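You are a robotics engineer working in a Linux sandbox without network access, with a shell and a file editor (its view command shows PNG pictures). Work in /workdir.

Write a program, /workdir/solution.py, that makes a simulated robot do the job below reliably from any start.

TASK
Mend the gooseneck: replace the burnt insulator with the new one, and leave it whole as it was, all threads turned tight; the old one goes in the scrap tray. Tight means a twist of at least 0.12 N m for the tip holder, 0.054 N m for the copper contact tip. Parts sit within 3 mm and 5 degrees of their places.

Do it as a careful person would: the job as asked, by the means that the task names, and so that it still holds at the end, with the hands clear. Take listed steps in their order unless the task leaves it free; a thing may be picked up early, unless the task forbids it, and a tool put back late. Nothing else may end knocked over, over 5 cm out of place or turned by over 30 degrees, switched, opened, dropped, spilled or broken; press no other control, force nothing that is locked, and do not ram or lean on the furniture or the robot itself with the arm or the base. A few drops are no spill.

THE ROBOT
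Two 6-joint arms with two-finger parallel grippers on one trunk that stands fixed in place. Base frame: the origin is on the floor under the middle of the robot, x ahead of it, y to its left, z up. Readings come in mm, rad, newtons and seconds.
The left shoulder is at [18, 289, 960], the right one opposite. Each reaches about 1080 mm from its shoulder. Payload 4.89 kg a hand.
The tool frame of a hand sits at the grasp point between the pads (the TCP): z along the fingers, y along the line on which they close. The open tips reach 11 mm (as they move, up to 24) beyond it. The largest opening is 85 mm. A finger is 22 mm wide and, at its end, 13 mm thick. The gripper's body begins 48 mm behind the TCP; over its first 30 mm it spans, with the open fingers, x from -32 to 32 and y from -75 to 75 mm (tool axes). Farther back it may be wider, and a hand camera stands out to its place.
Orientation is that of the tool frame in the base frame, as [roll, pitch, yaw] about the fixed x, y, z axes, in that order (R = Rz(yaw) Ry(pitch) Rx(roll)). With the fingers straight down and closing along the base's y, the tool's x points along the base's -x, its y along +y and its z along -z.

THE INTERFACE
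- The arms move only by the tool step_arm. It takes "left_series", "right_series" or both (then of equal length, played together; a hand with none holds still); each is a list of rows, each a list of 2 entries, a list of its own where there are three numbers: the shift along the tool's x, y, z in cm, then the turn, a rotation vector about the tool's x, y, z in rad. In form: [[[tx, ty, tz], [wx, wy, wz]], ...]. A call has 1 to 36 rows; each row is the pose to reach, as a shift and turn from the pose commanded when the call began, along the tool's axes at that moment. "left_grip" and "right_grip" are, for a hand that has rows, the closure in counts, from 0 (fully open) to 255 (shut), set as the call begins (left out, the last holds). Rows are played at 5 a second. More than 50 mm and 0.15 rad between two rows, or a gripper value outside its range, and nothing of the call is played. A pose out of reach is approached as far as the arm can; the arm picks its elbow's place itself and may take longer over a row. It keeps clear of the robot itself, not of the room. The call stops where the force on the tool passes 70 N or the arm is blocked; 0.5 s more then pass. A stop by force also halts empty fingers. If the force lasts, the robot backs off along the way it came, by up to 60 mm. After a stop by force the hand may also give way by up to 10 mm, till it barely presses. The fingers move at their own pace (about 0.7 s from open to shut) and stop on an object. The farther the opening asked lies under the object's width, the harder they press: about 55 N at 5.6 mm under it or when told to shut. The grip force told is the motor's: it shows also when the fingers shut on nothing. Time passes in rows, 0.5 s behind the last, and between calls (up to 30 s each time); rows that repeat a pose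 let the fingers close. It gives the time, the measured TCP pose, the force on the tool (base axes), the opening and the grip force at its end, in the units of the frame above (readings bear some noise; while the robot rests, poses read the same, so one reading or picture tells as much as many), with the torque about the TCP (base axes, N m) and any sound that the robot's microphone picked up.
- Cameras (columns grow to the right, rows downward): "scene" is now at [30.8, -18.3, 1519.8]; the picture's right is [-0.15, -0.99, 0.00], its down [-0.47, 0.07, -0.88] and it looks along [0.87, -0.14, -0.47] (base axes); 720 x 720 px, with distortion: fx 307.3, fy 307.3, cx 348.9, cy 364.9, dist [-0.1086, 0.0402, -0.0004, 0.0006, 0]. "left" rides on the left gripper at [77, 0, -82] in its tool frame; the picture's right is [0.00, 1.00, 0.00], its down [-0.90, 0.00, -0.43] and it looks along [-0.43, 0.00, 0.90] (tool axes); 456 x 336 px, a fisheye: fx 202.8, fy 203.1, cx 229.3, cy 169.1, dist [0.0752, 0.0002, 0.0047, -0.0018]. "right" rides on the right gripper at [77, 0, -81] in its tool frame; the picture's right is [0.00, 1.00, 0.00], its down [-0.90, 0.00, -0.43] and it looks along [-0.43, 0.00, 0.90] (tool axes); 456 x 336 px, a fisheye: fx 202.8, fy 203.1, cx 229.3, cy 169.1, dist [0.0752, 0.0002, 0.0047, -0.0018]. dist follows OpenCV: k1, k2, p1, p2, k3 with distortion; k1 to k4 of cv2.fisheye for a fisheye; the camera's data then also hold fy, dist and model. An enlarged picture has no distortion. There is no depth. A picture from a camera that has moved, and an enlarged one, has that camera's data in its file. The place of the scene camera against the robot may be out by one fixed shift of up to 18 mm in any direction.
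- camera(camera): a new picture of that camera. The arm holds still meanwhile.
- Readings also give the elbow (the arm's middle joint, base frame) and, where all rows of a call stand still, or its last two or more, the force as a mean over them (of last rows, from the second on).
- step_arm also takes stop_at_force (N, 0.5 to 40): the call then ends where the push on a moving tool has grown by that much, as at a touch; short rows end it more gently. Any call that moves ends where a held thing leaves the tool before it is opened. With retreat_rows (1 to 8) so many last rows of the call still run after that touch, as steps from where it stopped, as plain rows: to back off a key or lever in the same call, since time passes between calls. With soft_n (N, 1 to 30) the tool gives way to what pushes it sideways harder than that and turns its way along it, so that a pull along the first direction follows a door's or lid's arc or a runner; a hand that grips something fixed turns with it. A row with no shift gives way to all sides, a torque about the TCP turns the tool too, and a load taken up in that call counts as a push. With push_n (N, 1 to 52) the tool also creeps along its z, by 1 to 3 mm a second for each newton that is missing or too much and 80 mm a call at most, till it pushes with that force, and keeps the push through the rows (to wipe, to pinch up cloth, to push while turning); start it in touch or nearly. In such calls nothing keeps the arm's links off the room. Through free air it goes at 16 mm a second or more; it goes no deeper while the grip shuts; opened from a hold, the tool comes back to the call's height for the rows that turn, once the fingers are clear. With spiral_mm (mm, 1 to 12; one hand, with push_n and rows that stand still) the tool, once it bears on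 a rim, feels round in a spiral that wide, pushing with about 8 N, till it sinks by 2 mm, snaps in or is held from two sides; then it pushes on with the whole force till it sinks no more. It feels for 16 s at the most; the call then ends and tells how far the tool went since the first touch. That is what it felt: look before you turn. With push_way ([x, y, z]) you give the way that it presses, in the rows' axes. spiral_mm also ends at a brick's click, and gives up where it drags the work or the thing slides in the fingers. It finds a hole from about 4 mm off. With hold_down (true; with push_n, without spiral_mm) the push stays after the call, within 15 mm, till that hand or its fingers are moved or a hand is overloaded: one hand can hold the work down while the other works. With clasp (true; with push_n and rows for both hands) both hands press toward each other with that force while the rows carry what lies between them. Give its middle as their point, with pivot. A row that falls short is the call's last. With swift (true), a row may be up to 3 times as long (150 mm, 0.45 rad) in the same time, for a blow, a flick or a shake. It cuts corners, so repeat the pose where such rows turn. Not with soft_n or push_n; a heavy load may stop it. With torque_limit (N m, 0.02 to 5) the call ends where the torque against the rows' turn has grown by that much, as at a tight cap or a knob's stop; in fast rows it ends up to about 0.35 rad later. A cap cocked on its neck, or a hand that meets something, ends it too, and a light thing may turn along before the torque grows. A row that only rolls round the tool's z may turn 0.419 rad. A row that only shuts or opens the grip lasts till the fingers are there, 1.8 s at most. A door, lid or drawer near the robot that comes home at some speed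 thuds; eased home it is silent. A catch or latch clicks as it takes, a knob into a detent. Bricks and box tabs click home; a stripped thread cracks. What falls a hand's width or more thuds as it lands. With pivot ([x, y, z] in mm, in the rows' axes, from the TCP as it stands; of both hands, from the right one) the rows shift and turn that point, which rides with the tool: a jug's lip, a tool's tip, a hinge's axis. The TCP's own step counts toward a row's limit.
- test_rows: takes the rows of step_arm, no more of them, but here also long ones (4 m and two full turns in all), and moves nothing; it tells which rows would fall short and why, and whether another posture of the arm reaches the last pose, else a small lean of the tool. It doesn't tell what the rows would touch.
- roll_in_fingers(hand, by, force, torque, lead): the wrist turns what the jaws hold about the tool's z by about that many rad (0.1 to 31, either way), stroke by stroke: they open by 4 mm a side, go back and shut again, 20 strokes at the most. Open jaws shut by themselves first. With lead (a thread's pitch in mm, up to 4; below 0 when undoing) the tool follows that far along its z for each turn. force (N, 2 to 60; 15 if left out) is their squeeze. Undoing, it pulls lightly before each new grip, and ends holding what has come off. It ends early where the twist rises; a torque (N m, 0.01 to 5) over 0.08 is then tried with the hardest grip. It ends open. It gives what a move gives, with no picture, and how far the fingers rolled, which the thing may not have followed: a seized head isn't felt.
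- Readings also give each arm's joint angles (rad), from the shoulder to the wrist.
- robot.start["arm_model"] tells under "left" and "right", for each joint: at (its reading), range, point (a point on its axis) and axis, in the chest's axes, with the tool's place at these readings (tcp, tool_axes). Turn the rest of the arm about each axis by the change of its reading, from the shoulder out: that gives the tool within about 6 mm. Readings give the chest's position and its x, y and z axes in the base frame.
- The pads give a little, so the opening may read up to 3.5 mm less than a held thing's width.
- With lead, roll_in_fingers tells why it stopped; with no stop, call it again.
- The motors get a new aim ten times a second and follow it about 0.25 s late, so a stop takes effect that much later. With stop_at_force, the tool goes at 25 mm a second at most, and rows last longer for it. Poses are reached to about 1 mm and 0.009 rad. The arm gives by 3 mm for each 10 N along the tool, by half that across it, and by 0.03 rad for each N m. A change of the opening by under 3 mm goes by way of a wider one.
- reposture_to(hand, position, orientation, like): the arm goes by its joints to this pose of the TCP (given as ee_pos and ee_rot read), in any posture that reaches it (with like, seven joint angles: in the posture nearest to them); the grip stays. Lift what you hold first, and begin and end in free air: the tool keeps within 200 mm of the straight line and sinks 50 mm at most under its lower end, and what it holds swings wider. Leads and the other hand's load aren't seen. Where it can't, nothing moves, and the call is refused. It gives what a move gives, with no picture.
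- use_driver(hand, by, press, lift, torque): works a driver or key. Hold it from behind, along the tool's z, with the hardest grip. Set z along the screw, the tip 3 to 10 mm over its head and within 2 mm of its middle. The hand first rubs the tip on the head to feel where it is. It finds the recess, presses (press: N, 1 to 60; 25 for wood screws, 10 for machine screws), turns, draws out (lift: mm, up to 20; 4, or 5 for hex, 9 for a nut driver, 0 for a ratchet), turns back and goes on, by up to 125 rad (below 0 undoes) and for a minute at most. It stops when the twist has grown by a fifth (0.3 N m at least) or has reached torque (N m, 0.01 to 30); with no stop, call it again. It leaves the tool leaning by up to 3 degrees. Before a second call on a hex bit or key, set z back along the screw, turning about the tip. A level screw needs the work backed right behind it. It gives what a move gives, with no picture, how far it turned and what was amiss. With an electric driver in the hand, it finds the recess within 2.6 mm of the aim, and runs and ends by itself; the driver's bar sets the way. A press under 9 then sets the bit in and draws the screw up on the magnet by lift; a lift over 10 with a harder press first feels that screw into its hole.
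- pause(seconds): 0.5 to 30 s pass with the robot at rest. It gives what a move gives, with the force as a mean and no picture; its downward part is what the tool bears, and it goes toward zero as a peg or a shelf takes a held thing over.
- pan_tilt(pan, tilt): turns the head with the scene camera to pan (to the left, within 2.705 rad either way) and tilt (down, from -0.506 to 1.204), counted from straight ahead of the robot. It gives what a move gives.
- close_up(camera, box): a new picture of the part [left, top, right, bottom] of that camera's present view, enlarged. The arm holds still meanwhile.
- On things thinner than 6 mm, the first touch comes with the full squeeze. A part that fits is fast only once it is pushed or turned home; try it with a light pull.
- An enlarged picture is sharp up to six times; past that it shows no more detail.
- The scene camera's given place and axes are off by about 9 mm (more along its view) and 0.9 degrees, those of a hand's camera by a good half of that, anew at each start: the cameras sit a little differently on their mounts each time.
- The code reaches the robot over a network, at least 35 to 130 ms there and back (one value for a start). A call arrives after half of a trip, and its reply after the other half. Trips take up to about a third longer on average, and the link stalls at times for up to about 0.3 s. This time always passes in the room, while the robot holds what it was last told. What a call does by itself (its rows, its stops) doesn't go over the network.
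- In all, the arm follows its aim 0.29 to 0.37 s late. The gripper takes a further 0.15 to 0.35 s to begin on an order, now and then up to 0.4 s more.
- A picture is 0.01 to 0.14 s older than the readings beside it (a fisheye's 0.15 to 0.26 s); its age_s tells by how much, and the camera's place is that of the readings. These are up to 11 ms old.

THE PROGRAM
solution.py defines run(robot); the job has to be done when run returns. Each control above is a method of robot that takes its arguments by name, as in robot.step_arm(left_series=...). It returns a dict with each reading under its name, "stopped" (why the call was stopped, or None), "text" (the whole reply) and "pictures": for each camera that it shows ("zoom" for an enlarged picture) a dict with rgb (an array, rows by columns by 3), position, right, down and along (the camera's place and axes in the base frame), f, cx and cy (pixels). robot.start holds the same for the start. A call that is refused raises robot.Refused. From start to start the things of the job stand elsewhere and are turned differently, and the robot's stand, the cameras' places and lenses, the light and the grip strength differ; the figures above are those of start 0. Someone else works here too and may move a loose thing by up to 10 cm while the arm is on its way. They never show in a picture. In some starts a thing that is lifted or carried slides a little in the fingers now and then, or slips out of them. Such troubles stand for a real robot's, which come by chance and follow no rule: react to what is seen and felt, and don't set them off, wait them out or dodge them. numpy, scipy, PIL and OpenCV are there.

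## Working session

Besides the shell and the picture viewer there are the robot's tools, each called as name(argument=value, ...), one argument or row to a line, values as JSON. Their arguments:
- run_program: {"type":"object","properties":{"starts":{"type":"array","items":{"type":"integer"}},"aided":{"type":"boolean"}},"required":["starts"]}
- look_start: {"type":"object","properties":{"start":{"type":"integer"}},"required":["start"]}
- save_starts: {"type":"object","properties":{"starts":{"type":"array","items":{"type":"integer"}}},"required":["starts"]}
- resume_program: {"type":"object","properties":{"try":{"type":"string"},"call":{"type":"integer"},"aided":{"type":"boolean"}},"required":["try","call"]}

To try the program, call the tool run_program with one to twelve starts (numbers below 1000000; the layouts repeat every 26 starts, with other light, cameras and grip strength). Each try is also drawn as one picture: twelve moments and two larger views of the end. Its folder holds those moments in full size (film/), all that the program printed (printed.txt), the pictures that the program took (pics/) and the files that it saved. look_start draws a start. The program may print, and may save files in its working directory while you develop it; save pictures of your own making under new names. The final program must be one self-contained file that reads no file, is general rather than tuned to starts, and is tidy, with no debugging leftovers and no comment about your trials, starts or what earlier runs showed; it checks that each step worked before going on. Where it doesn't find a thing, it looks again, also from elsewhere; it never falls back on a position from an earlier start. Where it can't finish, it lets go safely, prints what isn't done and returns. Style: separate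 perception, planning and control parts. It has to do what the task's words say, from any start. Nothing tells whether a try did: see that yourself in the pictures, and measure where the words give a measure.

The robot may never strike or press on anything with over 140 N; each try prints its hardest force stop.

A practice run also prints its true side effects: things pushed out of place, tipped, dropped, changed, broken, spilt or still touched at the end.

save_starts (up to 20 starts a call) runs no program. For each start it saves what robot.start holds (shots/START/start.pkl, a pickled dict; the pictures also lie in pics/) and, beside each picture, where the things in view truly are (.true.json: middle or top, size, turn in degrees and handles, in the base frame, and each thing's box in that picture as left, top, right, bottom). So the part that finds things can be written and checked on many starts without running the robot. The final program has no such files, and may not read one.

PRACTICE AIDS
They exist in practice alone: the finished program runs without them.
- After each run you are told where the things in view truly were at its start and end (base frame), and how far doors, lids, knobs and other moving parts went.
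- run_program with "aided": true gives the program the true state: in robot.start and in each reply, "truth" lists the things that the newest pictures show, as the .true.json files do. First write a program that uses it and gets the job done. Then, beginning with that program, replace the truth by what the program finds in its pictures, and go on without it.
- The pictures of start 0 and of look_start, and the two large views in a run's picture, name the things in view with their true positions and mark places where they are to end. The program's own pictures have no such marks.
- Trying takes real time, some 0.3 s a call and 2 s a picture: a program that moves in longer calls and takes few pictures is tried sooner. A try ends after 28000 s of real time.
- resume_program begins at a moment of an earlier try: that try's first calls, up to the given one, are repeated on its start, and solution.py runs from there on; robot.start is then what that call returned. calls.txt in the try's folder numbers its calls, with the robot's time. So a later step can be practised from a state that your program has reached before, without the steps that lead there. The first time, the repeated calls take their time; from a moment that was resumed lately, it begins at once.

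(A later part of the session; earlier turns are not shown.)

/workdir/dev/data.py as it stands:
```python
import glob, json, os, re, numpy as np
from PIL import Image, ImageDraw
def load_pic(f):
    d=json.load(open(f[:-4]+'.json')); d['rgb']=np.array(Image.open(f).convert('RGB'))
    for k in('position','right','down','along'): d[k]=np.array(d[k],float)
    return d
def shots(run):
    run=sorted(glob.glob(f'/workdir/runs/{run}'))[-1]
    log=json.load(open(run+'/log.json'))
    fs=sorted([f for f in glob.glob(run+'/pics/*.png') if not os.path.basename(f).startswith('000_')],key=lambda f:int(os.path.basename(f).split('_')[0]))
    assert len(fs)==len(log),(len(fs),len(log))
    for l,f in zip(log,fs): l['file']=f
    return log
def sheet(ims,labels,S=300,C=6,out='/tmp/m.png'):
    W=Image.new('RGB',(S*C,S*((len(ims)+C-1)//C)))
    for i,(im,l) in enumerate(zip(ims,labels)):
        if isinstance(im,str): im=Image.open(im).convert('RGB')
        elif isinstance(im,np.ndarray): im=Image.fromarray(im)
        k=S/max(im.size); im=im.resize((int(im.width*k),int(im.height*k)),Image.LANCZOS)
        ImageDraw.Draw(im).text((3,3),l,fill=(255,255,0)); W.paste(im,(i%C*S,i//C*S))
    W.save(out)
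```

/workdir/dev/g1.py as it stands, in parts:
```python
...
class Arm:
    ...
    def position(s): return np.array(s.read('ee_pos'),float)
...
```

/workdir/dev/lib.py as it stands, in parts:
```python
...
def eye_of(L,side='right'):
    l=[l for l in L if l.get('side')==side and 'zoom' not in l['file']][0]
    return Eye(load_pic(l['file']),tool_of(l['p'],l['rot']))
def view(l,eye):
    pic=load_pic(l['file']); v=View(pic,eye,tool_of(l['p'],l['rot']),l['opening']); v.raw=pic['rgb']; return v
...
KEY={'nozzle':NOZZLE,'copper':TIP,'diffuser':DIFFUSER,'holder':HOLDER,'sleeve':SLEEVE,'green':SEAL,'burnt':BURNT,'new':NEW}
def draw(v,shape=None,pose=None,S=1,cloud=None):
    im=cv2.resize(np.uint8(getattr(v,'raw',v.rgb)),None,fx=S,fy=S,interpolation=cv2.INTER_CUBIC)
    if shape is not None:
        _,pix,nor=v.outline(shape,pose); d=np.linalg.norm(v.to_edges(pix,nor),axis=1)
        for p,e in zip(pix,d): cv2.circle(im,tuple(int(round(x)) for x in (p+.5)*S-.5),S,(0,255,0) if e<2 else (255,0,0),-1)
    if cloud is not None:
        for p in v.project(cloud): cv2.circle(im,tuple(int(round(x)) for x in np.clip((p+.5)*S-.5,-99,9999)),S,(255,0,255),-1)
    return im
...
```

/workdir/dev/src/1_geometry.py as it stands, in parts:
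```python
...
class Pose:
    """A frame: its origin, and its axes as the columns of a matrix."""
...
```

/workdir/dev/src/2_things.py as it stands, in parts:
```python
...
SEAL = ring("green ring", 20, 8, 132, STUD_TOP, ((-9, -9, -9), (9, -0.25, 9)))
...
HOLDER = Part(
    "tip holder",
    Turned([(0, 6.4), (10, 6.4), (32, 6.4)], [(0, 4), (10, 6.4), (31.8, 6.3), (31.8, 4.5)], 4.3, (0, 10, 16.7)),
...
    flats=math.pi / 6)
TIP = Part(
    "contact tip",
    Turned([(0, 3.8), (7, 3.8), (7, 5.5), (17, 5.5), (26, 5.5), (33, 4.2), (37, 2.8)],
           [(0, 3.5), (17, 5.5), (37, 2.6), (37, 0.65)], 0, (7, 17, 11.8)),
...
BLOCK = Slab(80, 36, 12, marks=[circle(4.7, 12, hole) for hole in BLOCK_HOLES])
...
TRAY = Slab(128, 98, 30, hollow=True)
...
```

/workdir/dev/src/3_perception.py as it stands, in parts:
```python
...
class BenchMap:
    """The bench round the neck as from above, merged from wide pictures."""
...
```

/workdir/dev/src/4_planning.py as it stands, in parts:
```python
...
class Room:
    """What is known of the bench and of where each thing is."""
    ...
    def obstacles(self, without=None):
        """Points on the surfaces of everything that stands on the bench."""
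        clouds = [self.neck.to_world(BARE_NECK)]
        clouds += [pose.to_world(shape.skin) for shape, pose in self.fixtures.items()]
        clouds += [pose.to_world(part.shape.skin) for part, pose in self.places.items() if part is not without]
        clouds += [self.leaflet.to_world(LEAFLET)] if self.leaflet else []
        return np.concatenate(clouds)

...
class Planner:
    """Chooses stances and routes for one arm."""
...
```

```bash
cd /workdir/dev; cat > rp.py <<'E'
from lib import *
PARTS={p.name:p for p in KEY.values()}
def pics(run):
    run='/workdir/runs/'+run; L=pickle.load(open(run+'/pics.pkl','rb'))
    fs=sorted([f for f in glob.glob(run+'/pics/*.png') if not os.path.basename(f).startswith('000_')],key=lambda f:int(os.path.basename(f).split('_')[0]))
    if len(fs)!=len(L): print('pics',len(fs),len(L))
    for l,f in zip(L,fs): l['file']=f
    return [l for l in L if 'file' in l]
P_=lambda t: t and Pose(*t)
_eyes={}
def vw(L,l,final=False):
    key=(id(L),l['side'])
    if key not in _eyes: _eyes[key]=eye_of(L,l['side'])
    e=_eyes[key]; e.error=(L[-1] if final else l)['state']['arms'][l['side']]['error']; return view(l,e)
def room_at(L,l,with_map=True):
    s=l['state']; r=Room(); r.neck=P_(s['neck']); r.leaflet=P_(s['leaflet'])
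    r.fixtures={k:P_(v) for k,v in((BLOCK,s['block']),(TRAY,s['tray'])) if v}; r.places={PARTS[k]:P_(v) for k,v in s['places'].items()}
    if with_map: r.map=BenchMap([vw(L,x,True) for x in L if 'zoom' not in x['file'] and x['tag'].startswith('survey')],r.neck)
    return r
def at(L,n): return max([l for l in L if l['n']<=n],key=lambda l:l['n'])
def RP(room): return Planner(room,np.array([60,-420,960.]))
def LP(room): return Planner(room,np.array([60,420,960.]))
def show(s):
    if isinstance(s,Stance): return f"S({s.position[0]:.0f},{s.position[1]:.0f},{s.position[2]:.0f} y{s.yaw:.2f} l{s.lean:.2f})"
    return s and f"P({s.origin} ax{s.axis})"
E
cat > dg.sh <<'E'
#!/bin/sh
# digest of a log: dg.sh run [from [to]] (call numbers)
awk -v a=${2:-0} -v b=${3:-99999} '{n=substr($0,2,4)+0} n>=a && n<=b' /workdir/runs/$1/log.txt | grep -vE '= best_fit|= twist|= stroke|> (park|fetch|draw_out|take_on_neck|free_hands|bring_over|slide_down)|force on the tool changed|sank and bears|comes_free' | sed -E 's/stopped in row [0-9]+ //; s/ age=0//; s/ -> None//; s/sq=True//; s/  +/ /g' | cut -c1-${W:-175}
E
chmod +x dg.sh; ./dg.sh 017_start3 0 80; for s in 2 4 5 7 8 11 12 14 15 18 21; do grep -E 'INJECT|= search' ../runs/017_start$s/log.txt | sed -E 's/ age=0//; s/= search  -> None//; s/  +/ /g' | cut -c1-130 | awk -v s=$s '/INJECT/{p=1; l=$0; next} p{print s, l, "|", substr($0,14); p=0}' | cut -c1-220; done
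```

```text
[ 0 0.0] > survey 
[ 8 9.7] = find_neck View [ 897.5 -184.5 739.4] -> P(894.9,-129.2,734.4 y-1.56 t0) cpu8
[ 35 57.5] = _calibrate (View View View View View View) (10 10 15 0.05) P(889.9,-140.1,740.1 y-1.58 t0) err=[-0.1 -0.1 0.1] true=[890.0, -140.0, 916.0] tilt=0 eye=[-7.7 -0.3 -
[ 36 62.3] TROUBLE there is no clear way for the arm | route S(868.7,-151.6,995.7 y-2.44 l-0.21) S(889.9,-140.1,994.3 y0.17 l0.00) 0.1 None S(868.7,-151.6,995.7 y-2.44 l-0.21)
[ 36 62.3] > survey 
[ 44 90.9] = find_neck View [ 894.1 -195.9 741.7] -> P(890.6,-141.1,737.6 y-1.57 t0) cpu7
[ 71 138.9] = _calibrate (View View View View View View) (10 10 15 0.05) P(890.0,-140.0,740.1 y-1.57 t0) err=[-0. 0. 0.1] true=[890.0, -140.0, 916.0] tilt=0 eye=[-7.8 -0.1 -4.
[ 72 145.7] TROUBLE there is no clear way for the arm | route S(864.2,-163.1,999.0 y-2.45 l-0.21) S(890.0,-140.0,994.3 y0.17 l0.00) 0.2 None S(864.2,-163.1,999.0 y-2.45 l-0.21
[ 72 145.7] > survey 
[ 80 182.3] = find_neck View [ 892.4 -195.6 742.8] -> P(890.4,-140.6,737.8 y-1.57 t0) cpu8
2 [ 77 165.8] INJECT drop gas nozzle P(697.3,88.0,898.5 y-1.55 t0) | (699.1,87.3,740.1 y0.00 t0) err=[ 0.1 -0.7 0.1] true=[699.0, 88.0, 784.0] tilt=0 cpu24
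2 [ 134 296.7] INJECT drop contact tip P(779.8,-292.9,797.3 y0.45 t0) | P(776.6,-294.4,739.8 y0.51 t0) err=[-0.4 -0.4 0.3] true=[777.0, -294.0, 758.0] tilt=0 cpu17
2 [ 207 444.8] INJECT drop tip holder P(789.2,-39.4,960.5 y-2.62 t0) | P(782.9,107.7,749.2 y-2.93 t96) err=[-0.9 -0.4 -0.3] true=[783.0, 124.0, 748.0] tilt=96 cpu71
2 [ 452 926.6] INJECT drop tip holder P(790.4,71.7,813.2 y-2.93 t96) | P(783.9,77.3,749.4 y3.05 t96) err=[-0.7 -0.4 -0.2] true=[789.0, 93.0, 748.0] tilt=96 cpu26
4 [ 139 275.5] INJECT drop contact tip P(787.1,-339.7,802.8 y0.45 t0) | P(767.3,-356.7,747.8 y3.00 t94) err=[-0.2 0.1 0.6] true=[784.0, -365.0, 746.0] tilt=94 cpu21
4 [ 339 642.6] INJECT drop green ring P(703.1,-7.7,847.8 y-1.43 t0) | P(729.9,13.7,740.1 y2.31 t0) err=[-0.1 -0.3 0.1] true=[730.0, 14.0, 744.0] tilt=0 cpu24
4 [ 427 796.6] INJECT drop steel sleeve P(733.8,-58.2,884.7 y-1.50 t0) | P(734.2,-63.3,740.3 y0.00 t0) err=[-0.8 -0.3 0.3] true=[735.0, -63.0, 748.0] tilt=0 cpu14
4 [ 471 872.2] INJECT drop steel sleeve P(694.5,-83.4,805.3 y0.00 t0) | P(689.3,-85.2,739.8 y0.00 t0) err=[-0.7 0.8 -0.2] true=[690.0, -86.0, 748.0] tilt=0 cpu12
4 [ 502 929.0] INJECT drop steel sleeve P(707.3,-92.2,821.9 y0.29 t0) | P(707.8,-92.3,740.1 y0.00 t0) err=[-0.2 0.7 0.1] true=[708.0, -93.0, 748.0] tilt=0 cpu15
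5 [ 407 687.5] INJECT drop tip holder P(734.4,-274.9,807.8 y1.07 t0) | P(730.6,-271.5,739.3 y-0.02 t0) err=[ 0.6 -0.5 -0.7] true=[730.0, -271.0, 756.0] tilt=0 cpu20
5 [ 644 1105.0] INJECT drop contact tip P(853.0,-353.3,769.5 y-0.01 t0) |  P(859.3,-353.0,751.5 y0.90 t0) err=[ 0.3 0. -0. ] true=[859.0, -353.0, 770.0] tilt=0 cpu18
7 [ 131 270.5] INJECT drop contact tip P(816.3,-395.3,785.7 y0.45 t0) | P(814.3,-398.8,742.3 y0.61 t66) err=[ 0.1 -0.6 -0.2] true=[829.0, -390.0, 750.0] tilt=69 cpu17
7 [ 347 684.6] INJECT drop steel sleeve P(827.3,-144.8,923.7 y-1.57 t0) | P(641.4,-189.2,749.1 y1.26 t89) err=[-0. -0.6 -0.8] true=[644.0, -181.0, 750.0] tilt=90 cpu34
7 [ 415 818.5] INJECT drop steel sleeve P(690.9,-231.4,784.2 y-2.97 t63) | P(656.6,-237.3,740.0 y0.00 t0) err=[ 0.6 -0.3 -0. ] true=[656.0, -237.0, 748.0] tilt=0 cpu24
8 [ 322 590.0] INJECT drop green ring P(680.8,-13.2,885.2 y-1.33 t0) | P(692.9,-40.6,739.5 y-0.00 t0) err=[-1.1 0.4 -0.5] true=[694.0, -41.0, 744.0] tilt=0 cpu23
8 [ 440 785.5] INJECT drop tip holder P(729.5,-151.3,898.5 y-2.94 t0) | P(730.6,-152.4,739.6 y0.26 t0) err=[-0.4 -0.4 -0.4] true=[731.0, -152.0, 756.0] tilt=0 cpu23
8 [ 725 1363.6] INJECT drop contact tip P(813.0,-336.9,781.8 y-0.21 t7) |  P(805.7,-349.1,757.5 y-3.09 t89) err=[-0.9 0.2 -0.3] true=[801.0, -367.0, 758.0] tilt=90 cpu20
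11 [ 237 458.8] INJECT drop green ring P(839.3,-113.7,938.1 y-1.58 t0) | P(839.2,-97.2,740.4 y0.00 t0) err=[ 0.2 -0.2 0.4] true=[839.0, -97.0, 744.0] tilt=0 cpu12
12 [ 326 628.8] INJECT drop green ring P(751.8,-107.7,917.4 y-1.58 t0) | P(746.9,-85.2,764.0 y1.57 t68) err=[-11.1 34.5 7.4] true=[758.0, -116.0, 758.0] tilt=90 cpu12
12 [ 385 739.4] INJECT drop green ring P(723.8,-266.6,795.7 y1.40 t28) | P(700.7,-307.6,749.3 y0.93 t89) err=[ 0.1 -0.5 -0.7] true=[703.0, -304.0, 750.0] tilt=90 cpu12
12 [ 597 1087.3] INJECT drop gas diffuser P(711.6,-151.4,816.9 y-1.62 t0) |  P(720.8,-174.5,749.7 y0.67 t89) err=[ 0.2 -0. -0.1] true=[726.0, -170.0, 750.0] tilt=90 cpu12
12 [ 698 1254.2] INJECT drop contact tip P(776.9,-343.8,779.0 y2.05 t0) |  P(767.3,-324.0,745.1 y-1.19 t87) err=[ 0.4 0.5 -0. ] true=[750.0, -332.0, 746.0] tilt=90 cpu20
12 [ 726 1311.0] INJECT drop contact tip P(778.3,-324.0,796.8 y-1.27 t85) |  P(759.6,-349.5,745.4 y-1.94 t87) err=[ 0.1 -0.4 0.2] true=[742.0, -343.0, 746.0] tilt=90 cpu18
14 [ 99 203.5] INJECT drop gas nozzle P(791.6,-114.6,968.1 y-1.56 t0) | P(819.0,-93.4,752.3 y2.68 t90) err=[ 0.5 0.4 -1.1] true=[858.0, -113.0, 753.0] tilt=90 cpu27
14 [ 392 750.7] INJECT drop green ring P(749.3,-154.8,916.5 y-1.57 t0) | P(756.2,-152.8,747.8 y1.55 t0) err=[-0.8 0.2 -0.2] true=[757.0, -153.0, 752.0] tilt=0 cpu15
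14 [ 519 1018.7] INJECT drop green ring P(764.1,-149.4,920.8 y-1.82 t0) |  P(786.8,-128.9,747.3 y-0.00 t0) err=[-0.2 0.1 -0.7] true=[787.0, -129.0, 752.0] tilt=0 cpu10
14 [ 593 1159.2] INJECT drop green ring P(718.6,-145.1,807.0 y-0.00 t0) |  P(726.6,-150.4,739.3 y-1.51 t0) err=[-0.4 0.6 -0.7] true=[727.0, -151.0, 744.0] tilt=180 cpu8
15 [ 314 586.9] INJECT drop green ring P(750.6,-223.0,834.4 y-1.92 t0) | P(721.1,-122.9,739.5 y0.00 t0) err=[ 0.1 0.1 -0.5] true=[721.0, -123.0, 744.0] tilt=0 cpu23
15 [ 398 730.0] INJECT drop steel sleeve P(701.8,-81.6,828.8 y-1.51 t0) | P(727.3,-83.3,740.2 y0.00 t0) err=[ 0.3 -0.3 0.2] true=[727.0, -83.0, 748.0] tilt=180 cpu13
15 [ 443 805.0] INJECT drop steel sleeve P(756.1,-105.8,918.3 y0.23 t0) | P(592.7,-112.1,749.0 y0.30 t89) err=[ 0.4 0.1 -0.8] true=[600.0, -110.0, 750.0] tilt=90 cpu39
15 [ 689 1235.0] INJECT drop gas diffuser P(769.9,-99.9,947.2 y0.06 t1) |  P(828.4,241.9,759.1 y0.00 t71) err=[642. 325.9 708.4] true=[193.0, -84.0, 53.0] tilt=180 age=97 cpu216
18 [ 119 254.7] INJECT drop contact tip P(846.3,-248.9,932.9 y2.86 t0) | P(926.5,-271.5,747.3 y-2.02 t94) err=[-0.2 0. 0.1] true=[921.0, -254.0, 746.0] tilt=94 cpu34
```

```bash
cd /workdir/dev; cat > v1.py <<'E'
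from rp import *
ims=[];lab=[]
for run,n,part in [('017_start2',9999,HOLDER),('017_start4',9999,TIP),('017_start7',9999,TIP),('017_start18',9999,TIP),('017_start11',9999,SEAL),('017_start14',9999,SEAL)]:
    L=pics(run); C=[l for l in L if l['tag'].startswith('_confirm') and l['n']<=n][-2:]
    for l in C:
        r=room_at(L,l,False); v=vw(L,l); ims.append(draw(v,cloud=r.obstacles())); lab.append(run+' '+part.name)
sheet(ims,lab,380,4)
E
python v1.py; ./dg.sh 017_start2 400 480
```

```text
[ 401 841.0] = see right steel sleeve 4 -> P(702.0,-185.3,740.1 y-1.73 t0) fit=0.89 err=[ 0. -0.2 0.1] true=[702.0, -185.0, 748.0] tilt=0 
[ 402 843.4] = take_hold L(steel sleeve P(-0.0,-0.0,25.6 y-1.26 t180) ) open=18.9 gf=25.7 at P(702.5,-185.2,765.7 y-2.98 t180) 
[ 405 846.7] = check_hold L(steel sleeve P(-0.0,-0.0,25.6 y-1.26 t180) ) open=18.9 err=[-0.1 -0.3 -0.1] true=[702.0, -185.0, 794.0] tilt=0 
[ 408 851.5] = check_hold L(steel sleeve P(-0.0,-0.0,25.6 y-1.26 t180) ) open=18.9 err=[-0.4 -0.1 0.6] true=[751.0, -61.0, 924.0] tilt=0 
[ 412 856.4] = check_hold L(steel sleeve P(-0.0,-0.0,25.6 y-1.26 t180) ) open=18.9 err=[-0.4 0. 0.3] true=[791.0, -41.0, 922.0] tilt=0 
[ 419 869.8] = slide_down over=0.2 xy=[0.7 0.7] 
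[ 423 874.3] = see_on_neck steel sleeve -> True (P(789.5,-40.7,881.0 y-1.57 t0) 0.827) err=[-0.4 -0.8 0. ] true=[790.0, -40.0, 888.0] tilt=0 
[ 423 874.3] > fit tip holder
[ 424 878.9] > pick_up left tip holder
[ 428 886.0] = see left tip holder 10 -> P(782.2,107.7,749.5 y-2.91 t96) fit=0.81 err=[-1.5 -0.4 -0.3] true=[783.0, 124.0, 748.0] tilt=96 
[ 433 896.8] = see left tip holder 10 -> P(783.2,110.2,748.9 y-2.96 t94) fit=0.79 err=[-0.4 2.1 -0.3] true=[783.0, 124.0, 748.0] tilt=96 
[ 438 907.8] = see left tip holder 10 -> P(782.1,107.2,749.3 y-2.93 t95) fit=0.81 err=[-1.6 -0.9 -0.3] true=[783.0, 124.0, 748.0] tilt=96 
[ 443 914.4] = see left tip holder 4 -> P(782.4,105.9,749.7 y-2.90 t97) fit=0.81 err=[-1.4 -2.2 -0.2] true=[783.0, 124.0, 748.0] tilt=96 
[ 448 920.3] = take_hold L(tip holder P(-20.1,-0.0,34.3 y-0.91 t117) sq=False) open=12.6 gf=43.6 at P(780.8,140.5,768.5 y1.62 t148) 
[ 451 923.6] = check_hold L(tip holder P(-20.1,-0.0,34.3 y-0.91 t117) sq=False) open=12.6 err=[ 0.1 -3. 0.6] true=[782.0, 125.0, 794.0] tilt=95 
[ 451 923.6] > set_down left [ 701.6 -184.8 740. ] -2.436
[ 452 926.6] INJECT drop tip holder P(790.4,71.7,813.2 y-2.93 t96)
[ 453 928.0] TROUBLE it slipped out of the fingers | move S(789.6,89.2,840.0 y-1.53 l0.56) 20 S(459.6,-419.9,1170.2 y0.00 l0.00) open 32.4 0.1 F [-0.7, -1.0, -0.3]
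[ 456 932.3] > search tip holder
[ 461 943.8] best_fit 1 17 (P(783.0,76.6,751.2 y3.02 t95) 0.666) err=[-1.6 -1.1 1.7] true=[789.0, 93.0, 748.0] tilt=96
[ 468 959.7] best_fit 2 77 (P(783.9,77.3,749.4 y3.05 t96) 0.742) err=[-0.7 -0.4 -0.2] true=[789.0, 93.0, 748.0] tilt=96
[ 468 959.7] = _confirm tip holder [787.4 91.9 749.7] -> True cpu20
[ 468 959.7] = search P(783.9,77.3,749.4 y3.05 t96) err=[-0.7 -0.4 -0.2] true=[789.0, 93.0, 748.0] tilt=96 cpu26
[ 468 959.7] > fit tip holder
[ 470 986.2] > pick_up left tip holder
[ 474 993.3] = see left tip holder 10 -> P(784.9,79.7,749.5 y3.06 t96) fit=0.78 err=[ 0.4 1.9 -0.2] true=[789.0, 93.0, 748.0] tilt=96 
[ 476 997.5] TROUBLE the hand met something on its way down | descend S(797.5,122.0,761.7 y1.28 l-1.12) S(459.6,-419.9,1170.2 y0.00 l0.00) open 60.6 0.1 F [-0.2, -0.4, -0.2]
[ 478 1000.9] > search tip holder
```

View /tmp/m.png

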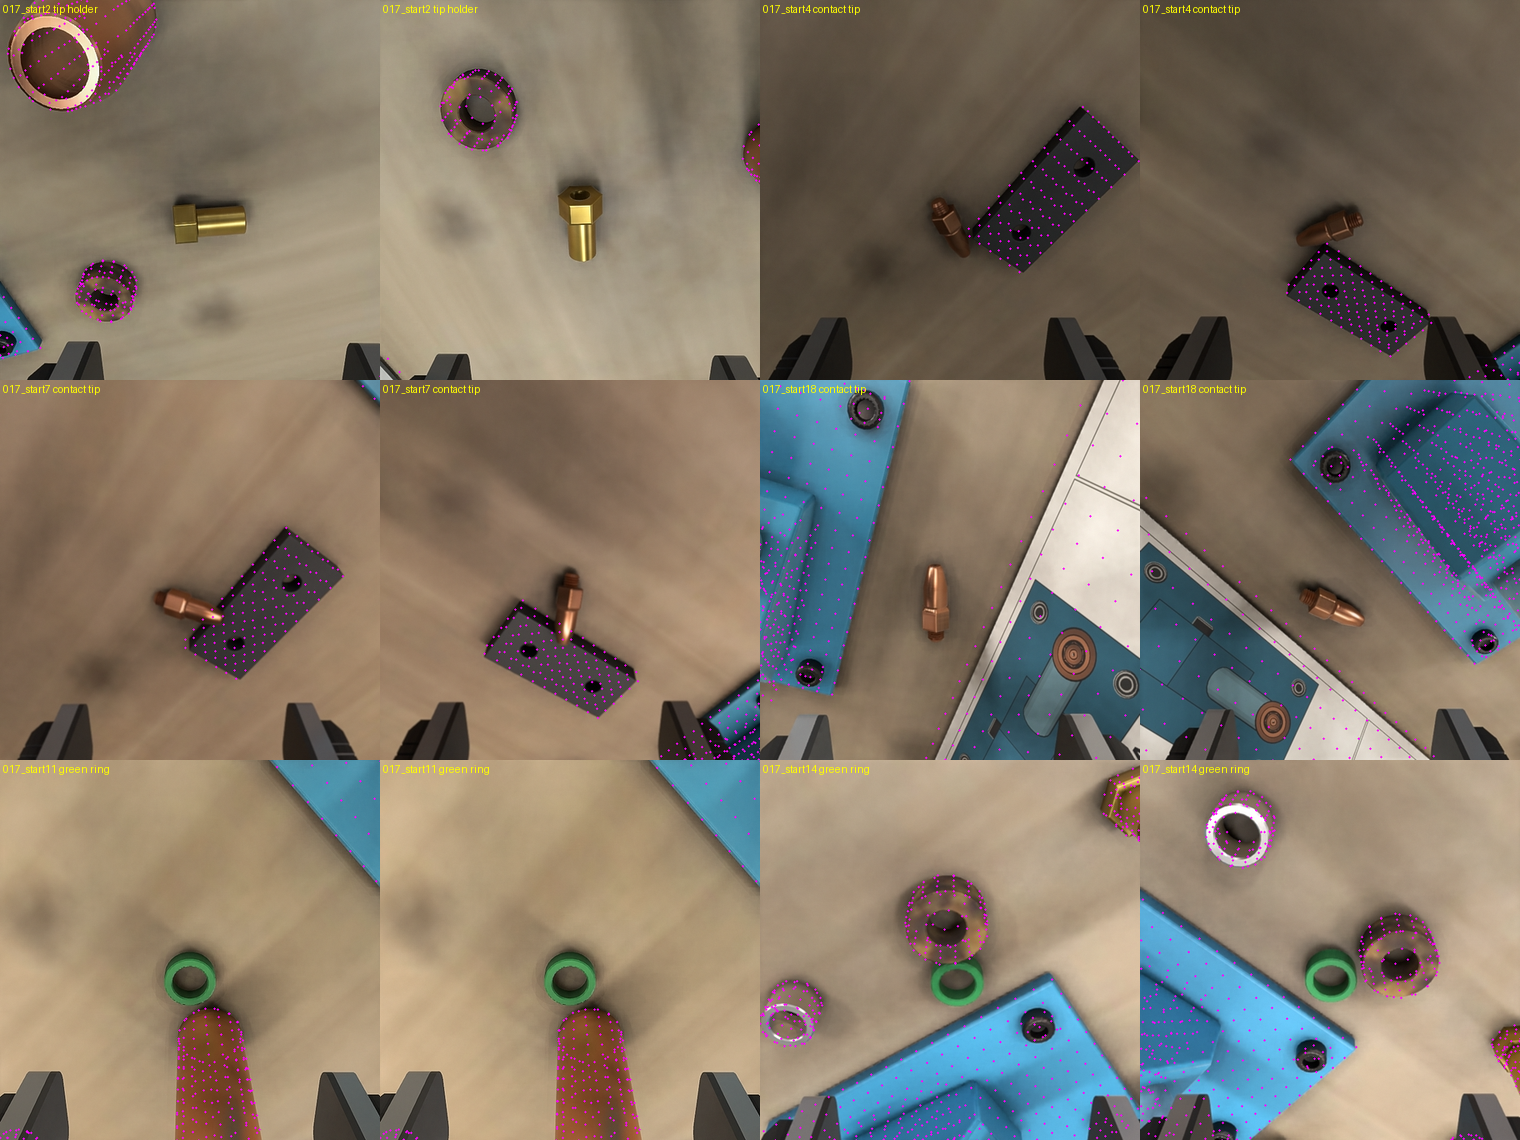

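```bash
cd /workdir/dev; ls; wc -l src/*; cat src/1_geometry* src/2_things*
```

```text
core.py
data.py
dg.sh
e1.py
e2.py
e3.py
e4.py
e5.py
e6.py
e7.py
ed.py
g1.py
lib.py
mk.sh
mont.py
mounts.pkl
rp.py
src
t1.py
t2.py
t3.py
t4.py
t5.py
t6.py
t7.py
t8.py
u1.py
u2.py
u3.py
u4.py
u5.py
u6.py
v1.py
wrap.py
x1.py
xlib.py
  262 src/1_geometry.py
  102 src/2_things.py
  390 src/3_perception.py
  358 src/4_planning.py
  343 src/5_control.py
  308 src/6_job.py
 1763 total
"""Replace the burnt insulator on the gooseneck of a welding torch.

The neck is stripped part by part onto the bench, built up again round the new
insulator, and the burnt one is put into the scrap tray.  Everything is located
with the hand cameras, by laying the outlines of known shapes on picture edges.

Units: mm, rad, N, N m.  Sections: geometry, the things of the job, perception,
planning, control, the job.
"""
import heapq
import itertools
import math
from dataclasses import dataclass, replace
from functools import cached_property

import cv2
import numpy as np
from scipy.optimize import least_squares
from scipy.spatial import KDTree
from scipy.spatial.transform import Rotation


class Trouble(Exception):
    """A step did not work; it may be tried again after a new look."""


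class Lost(Exception):
    """Something that the job needs cannot be found anywhere."""


# ----------------------------------------------------------------------------
# Geometry
# ----------------------------------------------------------------------------

UP = np.array([0.0, 0.0, 1.0])


def turn(vector):
    """The matrix of a rotation vector."""
    return cv2.Rodrigues(np.asarray(vector, float))[0]


def unit(vectors):
    return vectors / (np.linalg.norm(vectors, axis=-1, keepdims=True) + 1e-12)


def wrapped(angle):
    return (angle + math.pi) % math.tau - math.pi


def apart(first, second):
    """Level distance between points."""
    return np.linalg.norm((np.asarray(first) - second)[..., :2], axis=-1)


def span(half, step):
    count = int(half / step)
    return np.arange(-count, count + 1) * step


def lattice(*axes):
    return np.stack(np.meshgrid(*axes, indexing="ij"), -1).reshape(-1, len(axes)).astype(float)


class Pose:
    """A frame: its origin, and its axes as the columns of a matrix."""

    def __init__(self, origin, axes=None):
        self.origin = np.array(origin, float)
        self.axes = np.eye(3) if axes is None else axes

    @classmethod
    def upright(cls, origin, yaw=0.0):
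        return cls(origin, turn(UP * yaw))

    @property
    def axis(self):
        return self.axes[:, 2]

    @property
    def yaw(self):
        return math.atan2(self.axes[1, 0], self.axes[0, 0])

    def __matmul__(self, other):
        return Pose(self.to_world(other.origin), self.axes @ other.axes)

    def inverse(self):
        return Pose(-self.axes.T @ self.origin, self.axes.T)

    def to_world(self, points):
        return np.asarray(points, float) @ self.axes.T + self.origin

    def to_local(self, points):
        return (np.asarray(points, float) - self.origin) @ self.axes

    def shifted(self, shift):
        return Pose(self.origin + shift, self.axes)

    def turned(self, vector, about):
        matrix = turn(vector)
        return Pose(about + matrix @ (self.origin - about), matrix @ self.axes)

    def spun(self, angle):
        return Pose(self.origin, self.axes @ turn(UP * angle))


@dataclass(frozen=True, eq=False)
class Stance:
    """A tool pose whose fingers close along a level line.

    With no lean they point down; a lean swings them towards the heading `yaw`,
    away from the camera.  The yaw is not wrapped, as it tells the wrist's roll.
    """

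    position: np.ndarray
    yaw: float
    lean: float = 0.0

    @cached_property
    def pose(self):
        axes = turn(UP * self.yaw) @ turn((0, -self.lean, 0)) @ np.diag([-1.0, 1.0, -1.0])
        return Pose(self.position, axes)

    @classmethod
    def carrying(cls, local, point, yaw, lean):
        """The stance that brings a point of the tool frame to a point of the room."""
        return cls(point - cls(np.zeros(3), yaw, lean).pose.to_world(local), yaw, lean)

    def shifted(self, shift):
        return replace(self, position=self.position + shift)

    def no_lower_than(self, height):
        return self.shifted(UP * max(0.0, height - self.position[2]))

    def toward(self, other, share):
        return Stance(self.position + share * (other.position - self.position),
                      self.yaw + share * (other.yaw - self.yaw),
                      self.lean + share * (other.lean - self.lean))

    def gap(self, other):
        """The distance and the angle to another stance."""
        return math.dist(other.position, self.position), math.hypot(other.yaw - self.yaw, other.lean - self.lean)

    def effort(self, other):
        """About how far the hand's outer parts move on the way to another stance."""
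        distance, angle = self.gap(other)
        return distance + 100 * angle


def circle(radius, height, centre=(0, 0)):
    """Points and tangents of a level circle."""
    angle = np.linspace(0, math.tau, int(np.clip(math.tau * radius, 16, 64)), endpoint=False)
    cos, sin, zero = np.cos(angle), np.sin(angle), 0 * angle
    return np.c_[centre[0] + radius * cos, centre[1] + radius * sin, zero + height], np.c_[-sin, cos, zero]


def line(start, end, step=1.2):
    """Points and tangents of a straight edge."""
    start, way = np.array(start, float), np.subtract(end, start)
    share = np.linspace(0, 1, int(np.linalg.norm(way) / step) + 3)[1:-1, None]
    return start + share * way, 0 * share + unit(way)


def joined(pieces):
    return tuple(np.concatenate(column) for column in zip(*pieces))


def filled_box(low, high, step):
    return lattice(*(np.linspace(a, b, math.ceil((b - a) / step) + 1) for a, b in zip(low, high)))


class Turned:
    """A turned solid standing on its foot at the origin.

    `profile` and `rims` are (height, radius) pairs; `hexagon` is the lower and
    upper height of a spanner section and its width across the flats.
    """

    def __init__(self, profile, rims, bore=0.0, hexagon=None):
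        self.heights, self.radii = np.array(profile, float).T
        self.length, self.bore, self.hexagon = self.heights[-1], bore, hexagon
        self.middle = UP * self.length / 2
        self.radius = max(self.radii.max(), hexagon[2] / 2 if hexagon else 0)
        self.spins = np.arange(5) * math.pi / 15 if hexagon else [0.0]
        pieces = [circle(radius, height) for height, radius in rims]
        if hexagon:
            low, high, across = hexagon
            corners = [turn(UP * k * math.pi / 3) @ (across / math.sqrt(3), 0, 0) for k in range(7)]
            for a, b in zip(corners, corners[1:]):
                pieces += [line(a + z * UP, b + z * UP) for z in (low, high)]
                pieces.append(line(a + low * UP, a + high * UP))
        self.rims = joined(pieces)
        levels = np.linspace(0, self.length, int(self.length / 7) + 2)
        hoops = [circle(np.interp(z, self.heights, self.radii), z)[0][::4] for z in levels]
        self.skin = np.concatenate([self.rims[0][::5], *hoops])

    def encloses(self, points, margin=0.3):
        x, y, z = np.moveaxis(points, -1, 0)
        radius = np.hypot(x, y)
        solid = (z > margin) & (z < self.length - margin) & (radius < np.interp(z, self.heights, self.radii) - margin)
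        if self.hexagon:
            low, high, across = self.hexagon
            reach = np.maximum(abs(y), abs(y) / 2 + abs(x) * math.sqrt(0.75))
            solid |= (z > low + margin) & (z < high - margin) & (reach < across / 2 - margin)
        return solid & (radius > self.bore + margin)

    def edges(self, eye):
        """Points and tangents of the rims and flanks that show from `eye`."""
        pieces = [self.rims]
        aside, bearing = math.hypot(eye[0], eye[1]) + 1e-6, math.atan2(eye[1], eye[0])
        for z0, z1, r0, r1 in zip(self.heights, self.heights[1:], self.radii, self.radii[1:]):
            if z1 - z0 < 2 or self.hexagon and self.hexagon[:2] == (z0, z1):
                continue
            cosine = (r0 + (r1 - r0) * (eye[2] - z0) / (z1 - z0)) / aside
            for side in (1, -1) if abs(cosine) < 1 else ():
                out = turn(UP * (bearing + side * math.acos(cosine)))[:, 0]
                pieces.append(line(r0 * out + z0 * UP, r1 * out + z1 * UP))
        points, tangents = joined(pieces)
        sight = points[:, None] + unit(eye - points)[:, None] * np.geomspace(0.8, 60, 18)[:, None]
        shown = ~self.encloses(sight).any(1)
        return points[shown], tangents[shown]


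class Slab:
    """A rectangular thing on the bench, with further edges (`marks`) on it."""

    spins = [0.0]

    def __init__(self, length, width, height, centre=(0, 0), marks=(), hollow=False):
        self.half, self.height, self.marks = np.array([length, width]) / 2, height, list(marks)
        self.middle = np.array([*centre, height / 2])
        self.skin = filled_box((*(centre - self.half), height % 8), (*(centre + self.half), height), 8)
        if hollow:
            self.skin = self.skin[~self.covers(self.skin, -1)]

    def covers(self, points, margin=0.0):
        return (abs(points[..., :2] - self.middle[:2]) < self.half + margin).all(-1)

    def edges(self, eye):
        corners = self.middle[:2] + self.half * [(1, 1), (-1, 1), (-1, -1), (1, -1)]
        pieces = list(self.marks)
        for a, b in zip(corners, np.roll(corners, -1, 0)):
            facing = (eye[:2] - a) @ ((a + b) / 2 - self.middle[:2]) > 0
            pieces += [line((*a, z), (*b, z), 2.5) for z in ((0, self.height) if facing else (self.height,))]
        return joined(pieces)


class Stack:
    """Shapes that stand at given heights over a common origin."""

    spins = [0.0]

    def __init__(self, *members):
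        self.members = members
        self.skin = np.concatenate([shape.skin + height * UP for shape, height in members])
        self.middle = self.skin.mean(0)

    def edges(self, eye):
        pieces = [(shape.edges(eye - height * UP), height) for shape, height in self.members]
        return joined([(points + height * UP, tangents) for (points, tangents), height in pieces])


# ----------------------------------------------------------------------------
# The things of the job
# ----------------------------------------------------------------------------

@dataclass(frozen=True, eq=False)
class Part:
    """A part of the neck.  Its heights count from the bench, along the neck's axis."""

    name: str
    shape: Turned
    seat: float             # height of its foot when it is in place
    mouth: float            # height that its foot has to clear to come off
    tint: tuple             # lowest and highest (brightness, red, blue), against the bench
    grip: float = 1.4       # how far above its foot the fingertips stay when it stands
    waist: float = 0.0      # how far from its foot the fingertips take it when it lies
    lean: float = 0.0       # best lean of the hand that holds it upright
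    entry: float = 0.0      # how far above its seat its thread or its tight fit begins
    tight: float = 0.0      # least twist of its thread, if it has one
    flats: float = 0.0      # how its spanner flats are turned on the untouched neck
    two_way: bool = False   # whether it is the same either way up

    @property
    def width(self):
        return 2 * self.shape.radius


def ring(name, diameter, length, seat, mouth, tint):
    radius, bore, chamfer = diameter / 2, 7.0, 0.25
    rims = [(z, r) for z in (chamfer, length - chamfer) for r in (radius - chamfer, bore + chamfer / 2)]
    shape = Turned([(0, radius), (length, radius)], rims, bore)
    return Part(name, shape, seat, mouth, tint, waist=length / 2 - 2, two_way=True)


STUD_TOP = 164.5
PITCH = 1.25        # of both threads
COPPER = ((-1.3, -0.05, -9), (9, 9, 0.08))

BURNT = ring("burnt insulator", 28, 14, 118, STUD_TOP, ((-9, 0.0, -0.3), (-0.15, 0.3, 0.05)))
NEW = ring("new insulator", 28, 14, 118, STUD_TOP, ((-0.05, -0.3, 0.02), (9, 0.0, 0.35)))
SEAL = ring("green ring", 20, 8, 132, STUD_TOP, ((-9, -9, -9), (9, -0.25, 9)))
SLEEVE = ring("steel sleeve", 20, 16, 140, STUD_TOP, ((-9, -0.25, -0.12), (9, 0.09, 0.3)))
DIFFUSER = ring("gas diffuser", 20, 14, 166, 188, ((-9, 0.08, 0.0), (9, 9, 9)))
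HOLDER = Part(
    "tip holder",
    Turned([(0, 6.4), (10, 6.4), (32, 6.4)], [(0, 4), (10, 6.4), (31.8, 6.3), (31.8, 4.5)], 4.3, (0, 10, 16.7)),
    seat=156, mouth=STUD_TOP, tint=((-9, -0.15, -9), (9, 0.3, -0.1)), waist=22.5, entry=5, tight=0.12,
    flats=math.pi / 6)
TIP = Part(
    "contact tip",
    Turned([(0, 3.8), (7, 3.8), (7, 5.5), (17, 5.5), (26, 5.5), (33, 4.2), (37, 2.8)],
           [(0, 3.5), (17, 5.5), (37, 2.6), (37, 0.65)], 0, (7, 17, 11.8)),
    seat=181, mouth=188, tint=COPPER, grip=8.8, waist=15, entry=5, tight=0.054)
NOZZLE = Part(
    "gas nozzle",
    Turned([(0, 13.5), (68, 13.5), (88, 10)], [(0, 13.4), (88, 10), (88, 7.2)], 7.2),
    seat=132, mouth=218, tint=COPPER, grip=35, waist=38, lean=0.35, entry=11.5)

OVER_INSULATOR = (SEAL, SLEEVE, HOLDER, DIFFUSER, TIP, NOZZLE)

# The neck's frame lies on the bench under its upright end; x runs towards its clamp.
PLATE = Slab(149.6, 89.7, 6.2, (55, 0),
             [circle(5.7, 12.4, (55 + x, y)) for x in (-61.8, 61.8) for y in (-32.8, 32.8)])
PLATE_TOP = 8.0
WHOLE_NECK = Stack((PLATE, 0), (NOZZLE.shape, NOZZLE.seat))
BARE_NECK = np.concatenate([
    PLATE.skin,
    *(filled_box((50 + x, y - 5, 13), (60 + x, y + 5, 13), 5) for x in (-62, 62) for y in (-33, 33)),
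    filled_box((44, -28, 10), (112, 22, 42), 9),
    filled_box((48, -28, 50), (96, 22, 76), 9),
    *(circle(16, 0)[0][::5] + point for point in line((60, 0, 46), (0, 0, 108), 6)[0]),
    *(circle(14, z)[0][::4] for z in (106, 112, 118)),
    *(circle(6, z)[0][::4] for z in np.linspace(124, STUD_TOP, 8))])

BLOCK_HOLES = ((22, 0), (-22, 0))
BLOCK = Slab(80, 36, 12, marks=[circle(4.7, 12, hole) for hole in BLOCK_HOLES])
TIP_SHANK = 7.0     # how deep the contact tip stands in a hole
TRAY = Slab(128, 98, 30, hollow=True)
TRAY_FLOOR = 4.0
BENCH_EDGE = Slab(0, 800, 0)
# The leaflet's frame lies in the middle of its lower edge; it leans back along x.
LEAFLET = lattice(np.linspace(0, 1, 26), span(230, 11.5)) @ [(193, 0, 265), (0, 1, 0)] - (6, 0, 0)

FINGERTIP = 24.2    # how far the nearly shut fingers reach beyond the tool's origin
PAD = 11.0          # half the width of a finger
WIDE_OPEN = 85.0
CAMERA = (77, 0, -82)


def finger_boxes(opening):
    """Corners of the boxes that hold the pads, links and palm on the +y side of the tool."""
    half = opening / 2
    return np.array([((-PAD, half, -14), (PAD, half + 13, FINGERTIP)),
                     ((-14, half, -30), (14, half + 24, -4)),
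                     ((-20, min(half, 16), -48), (20, min(half + 45, 75), -26)),
                     ((-32, 0, -78), (16, 75, -48))])


BODY_BOXES = np.array([((-32, 0, -78), (32, 75, -48)),       # the knuckles
                       ((-42, 0, -200), (42, 46, -78)),      # the gripper's body and the flange
                       ((32, 0, -115), (100, 22, -64))])     # the camera
```

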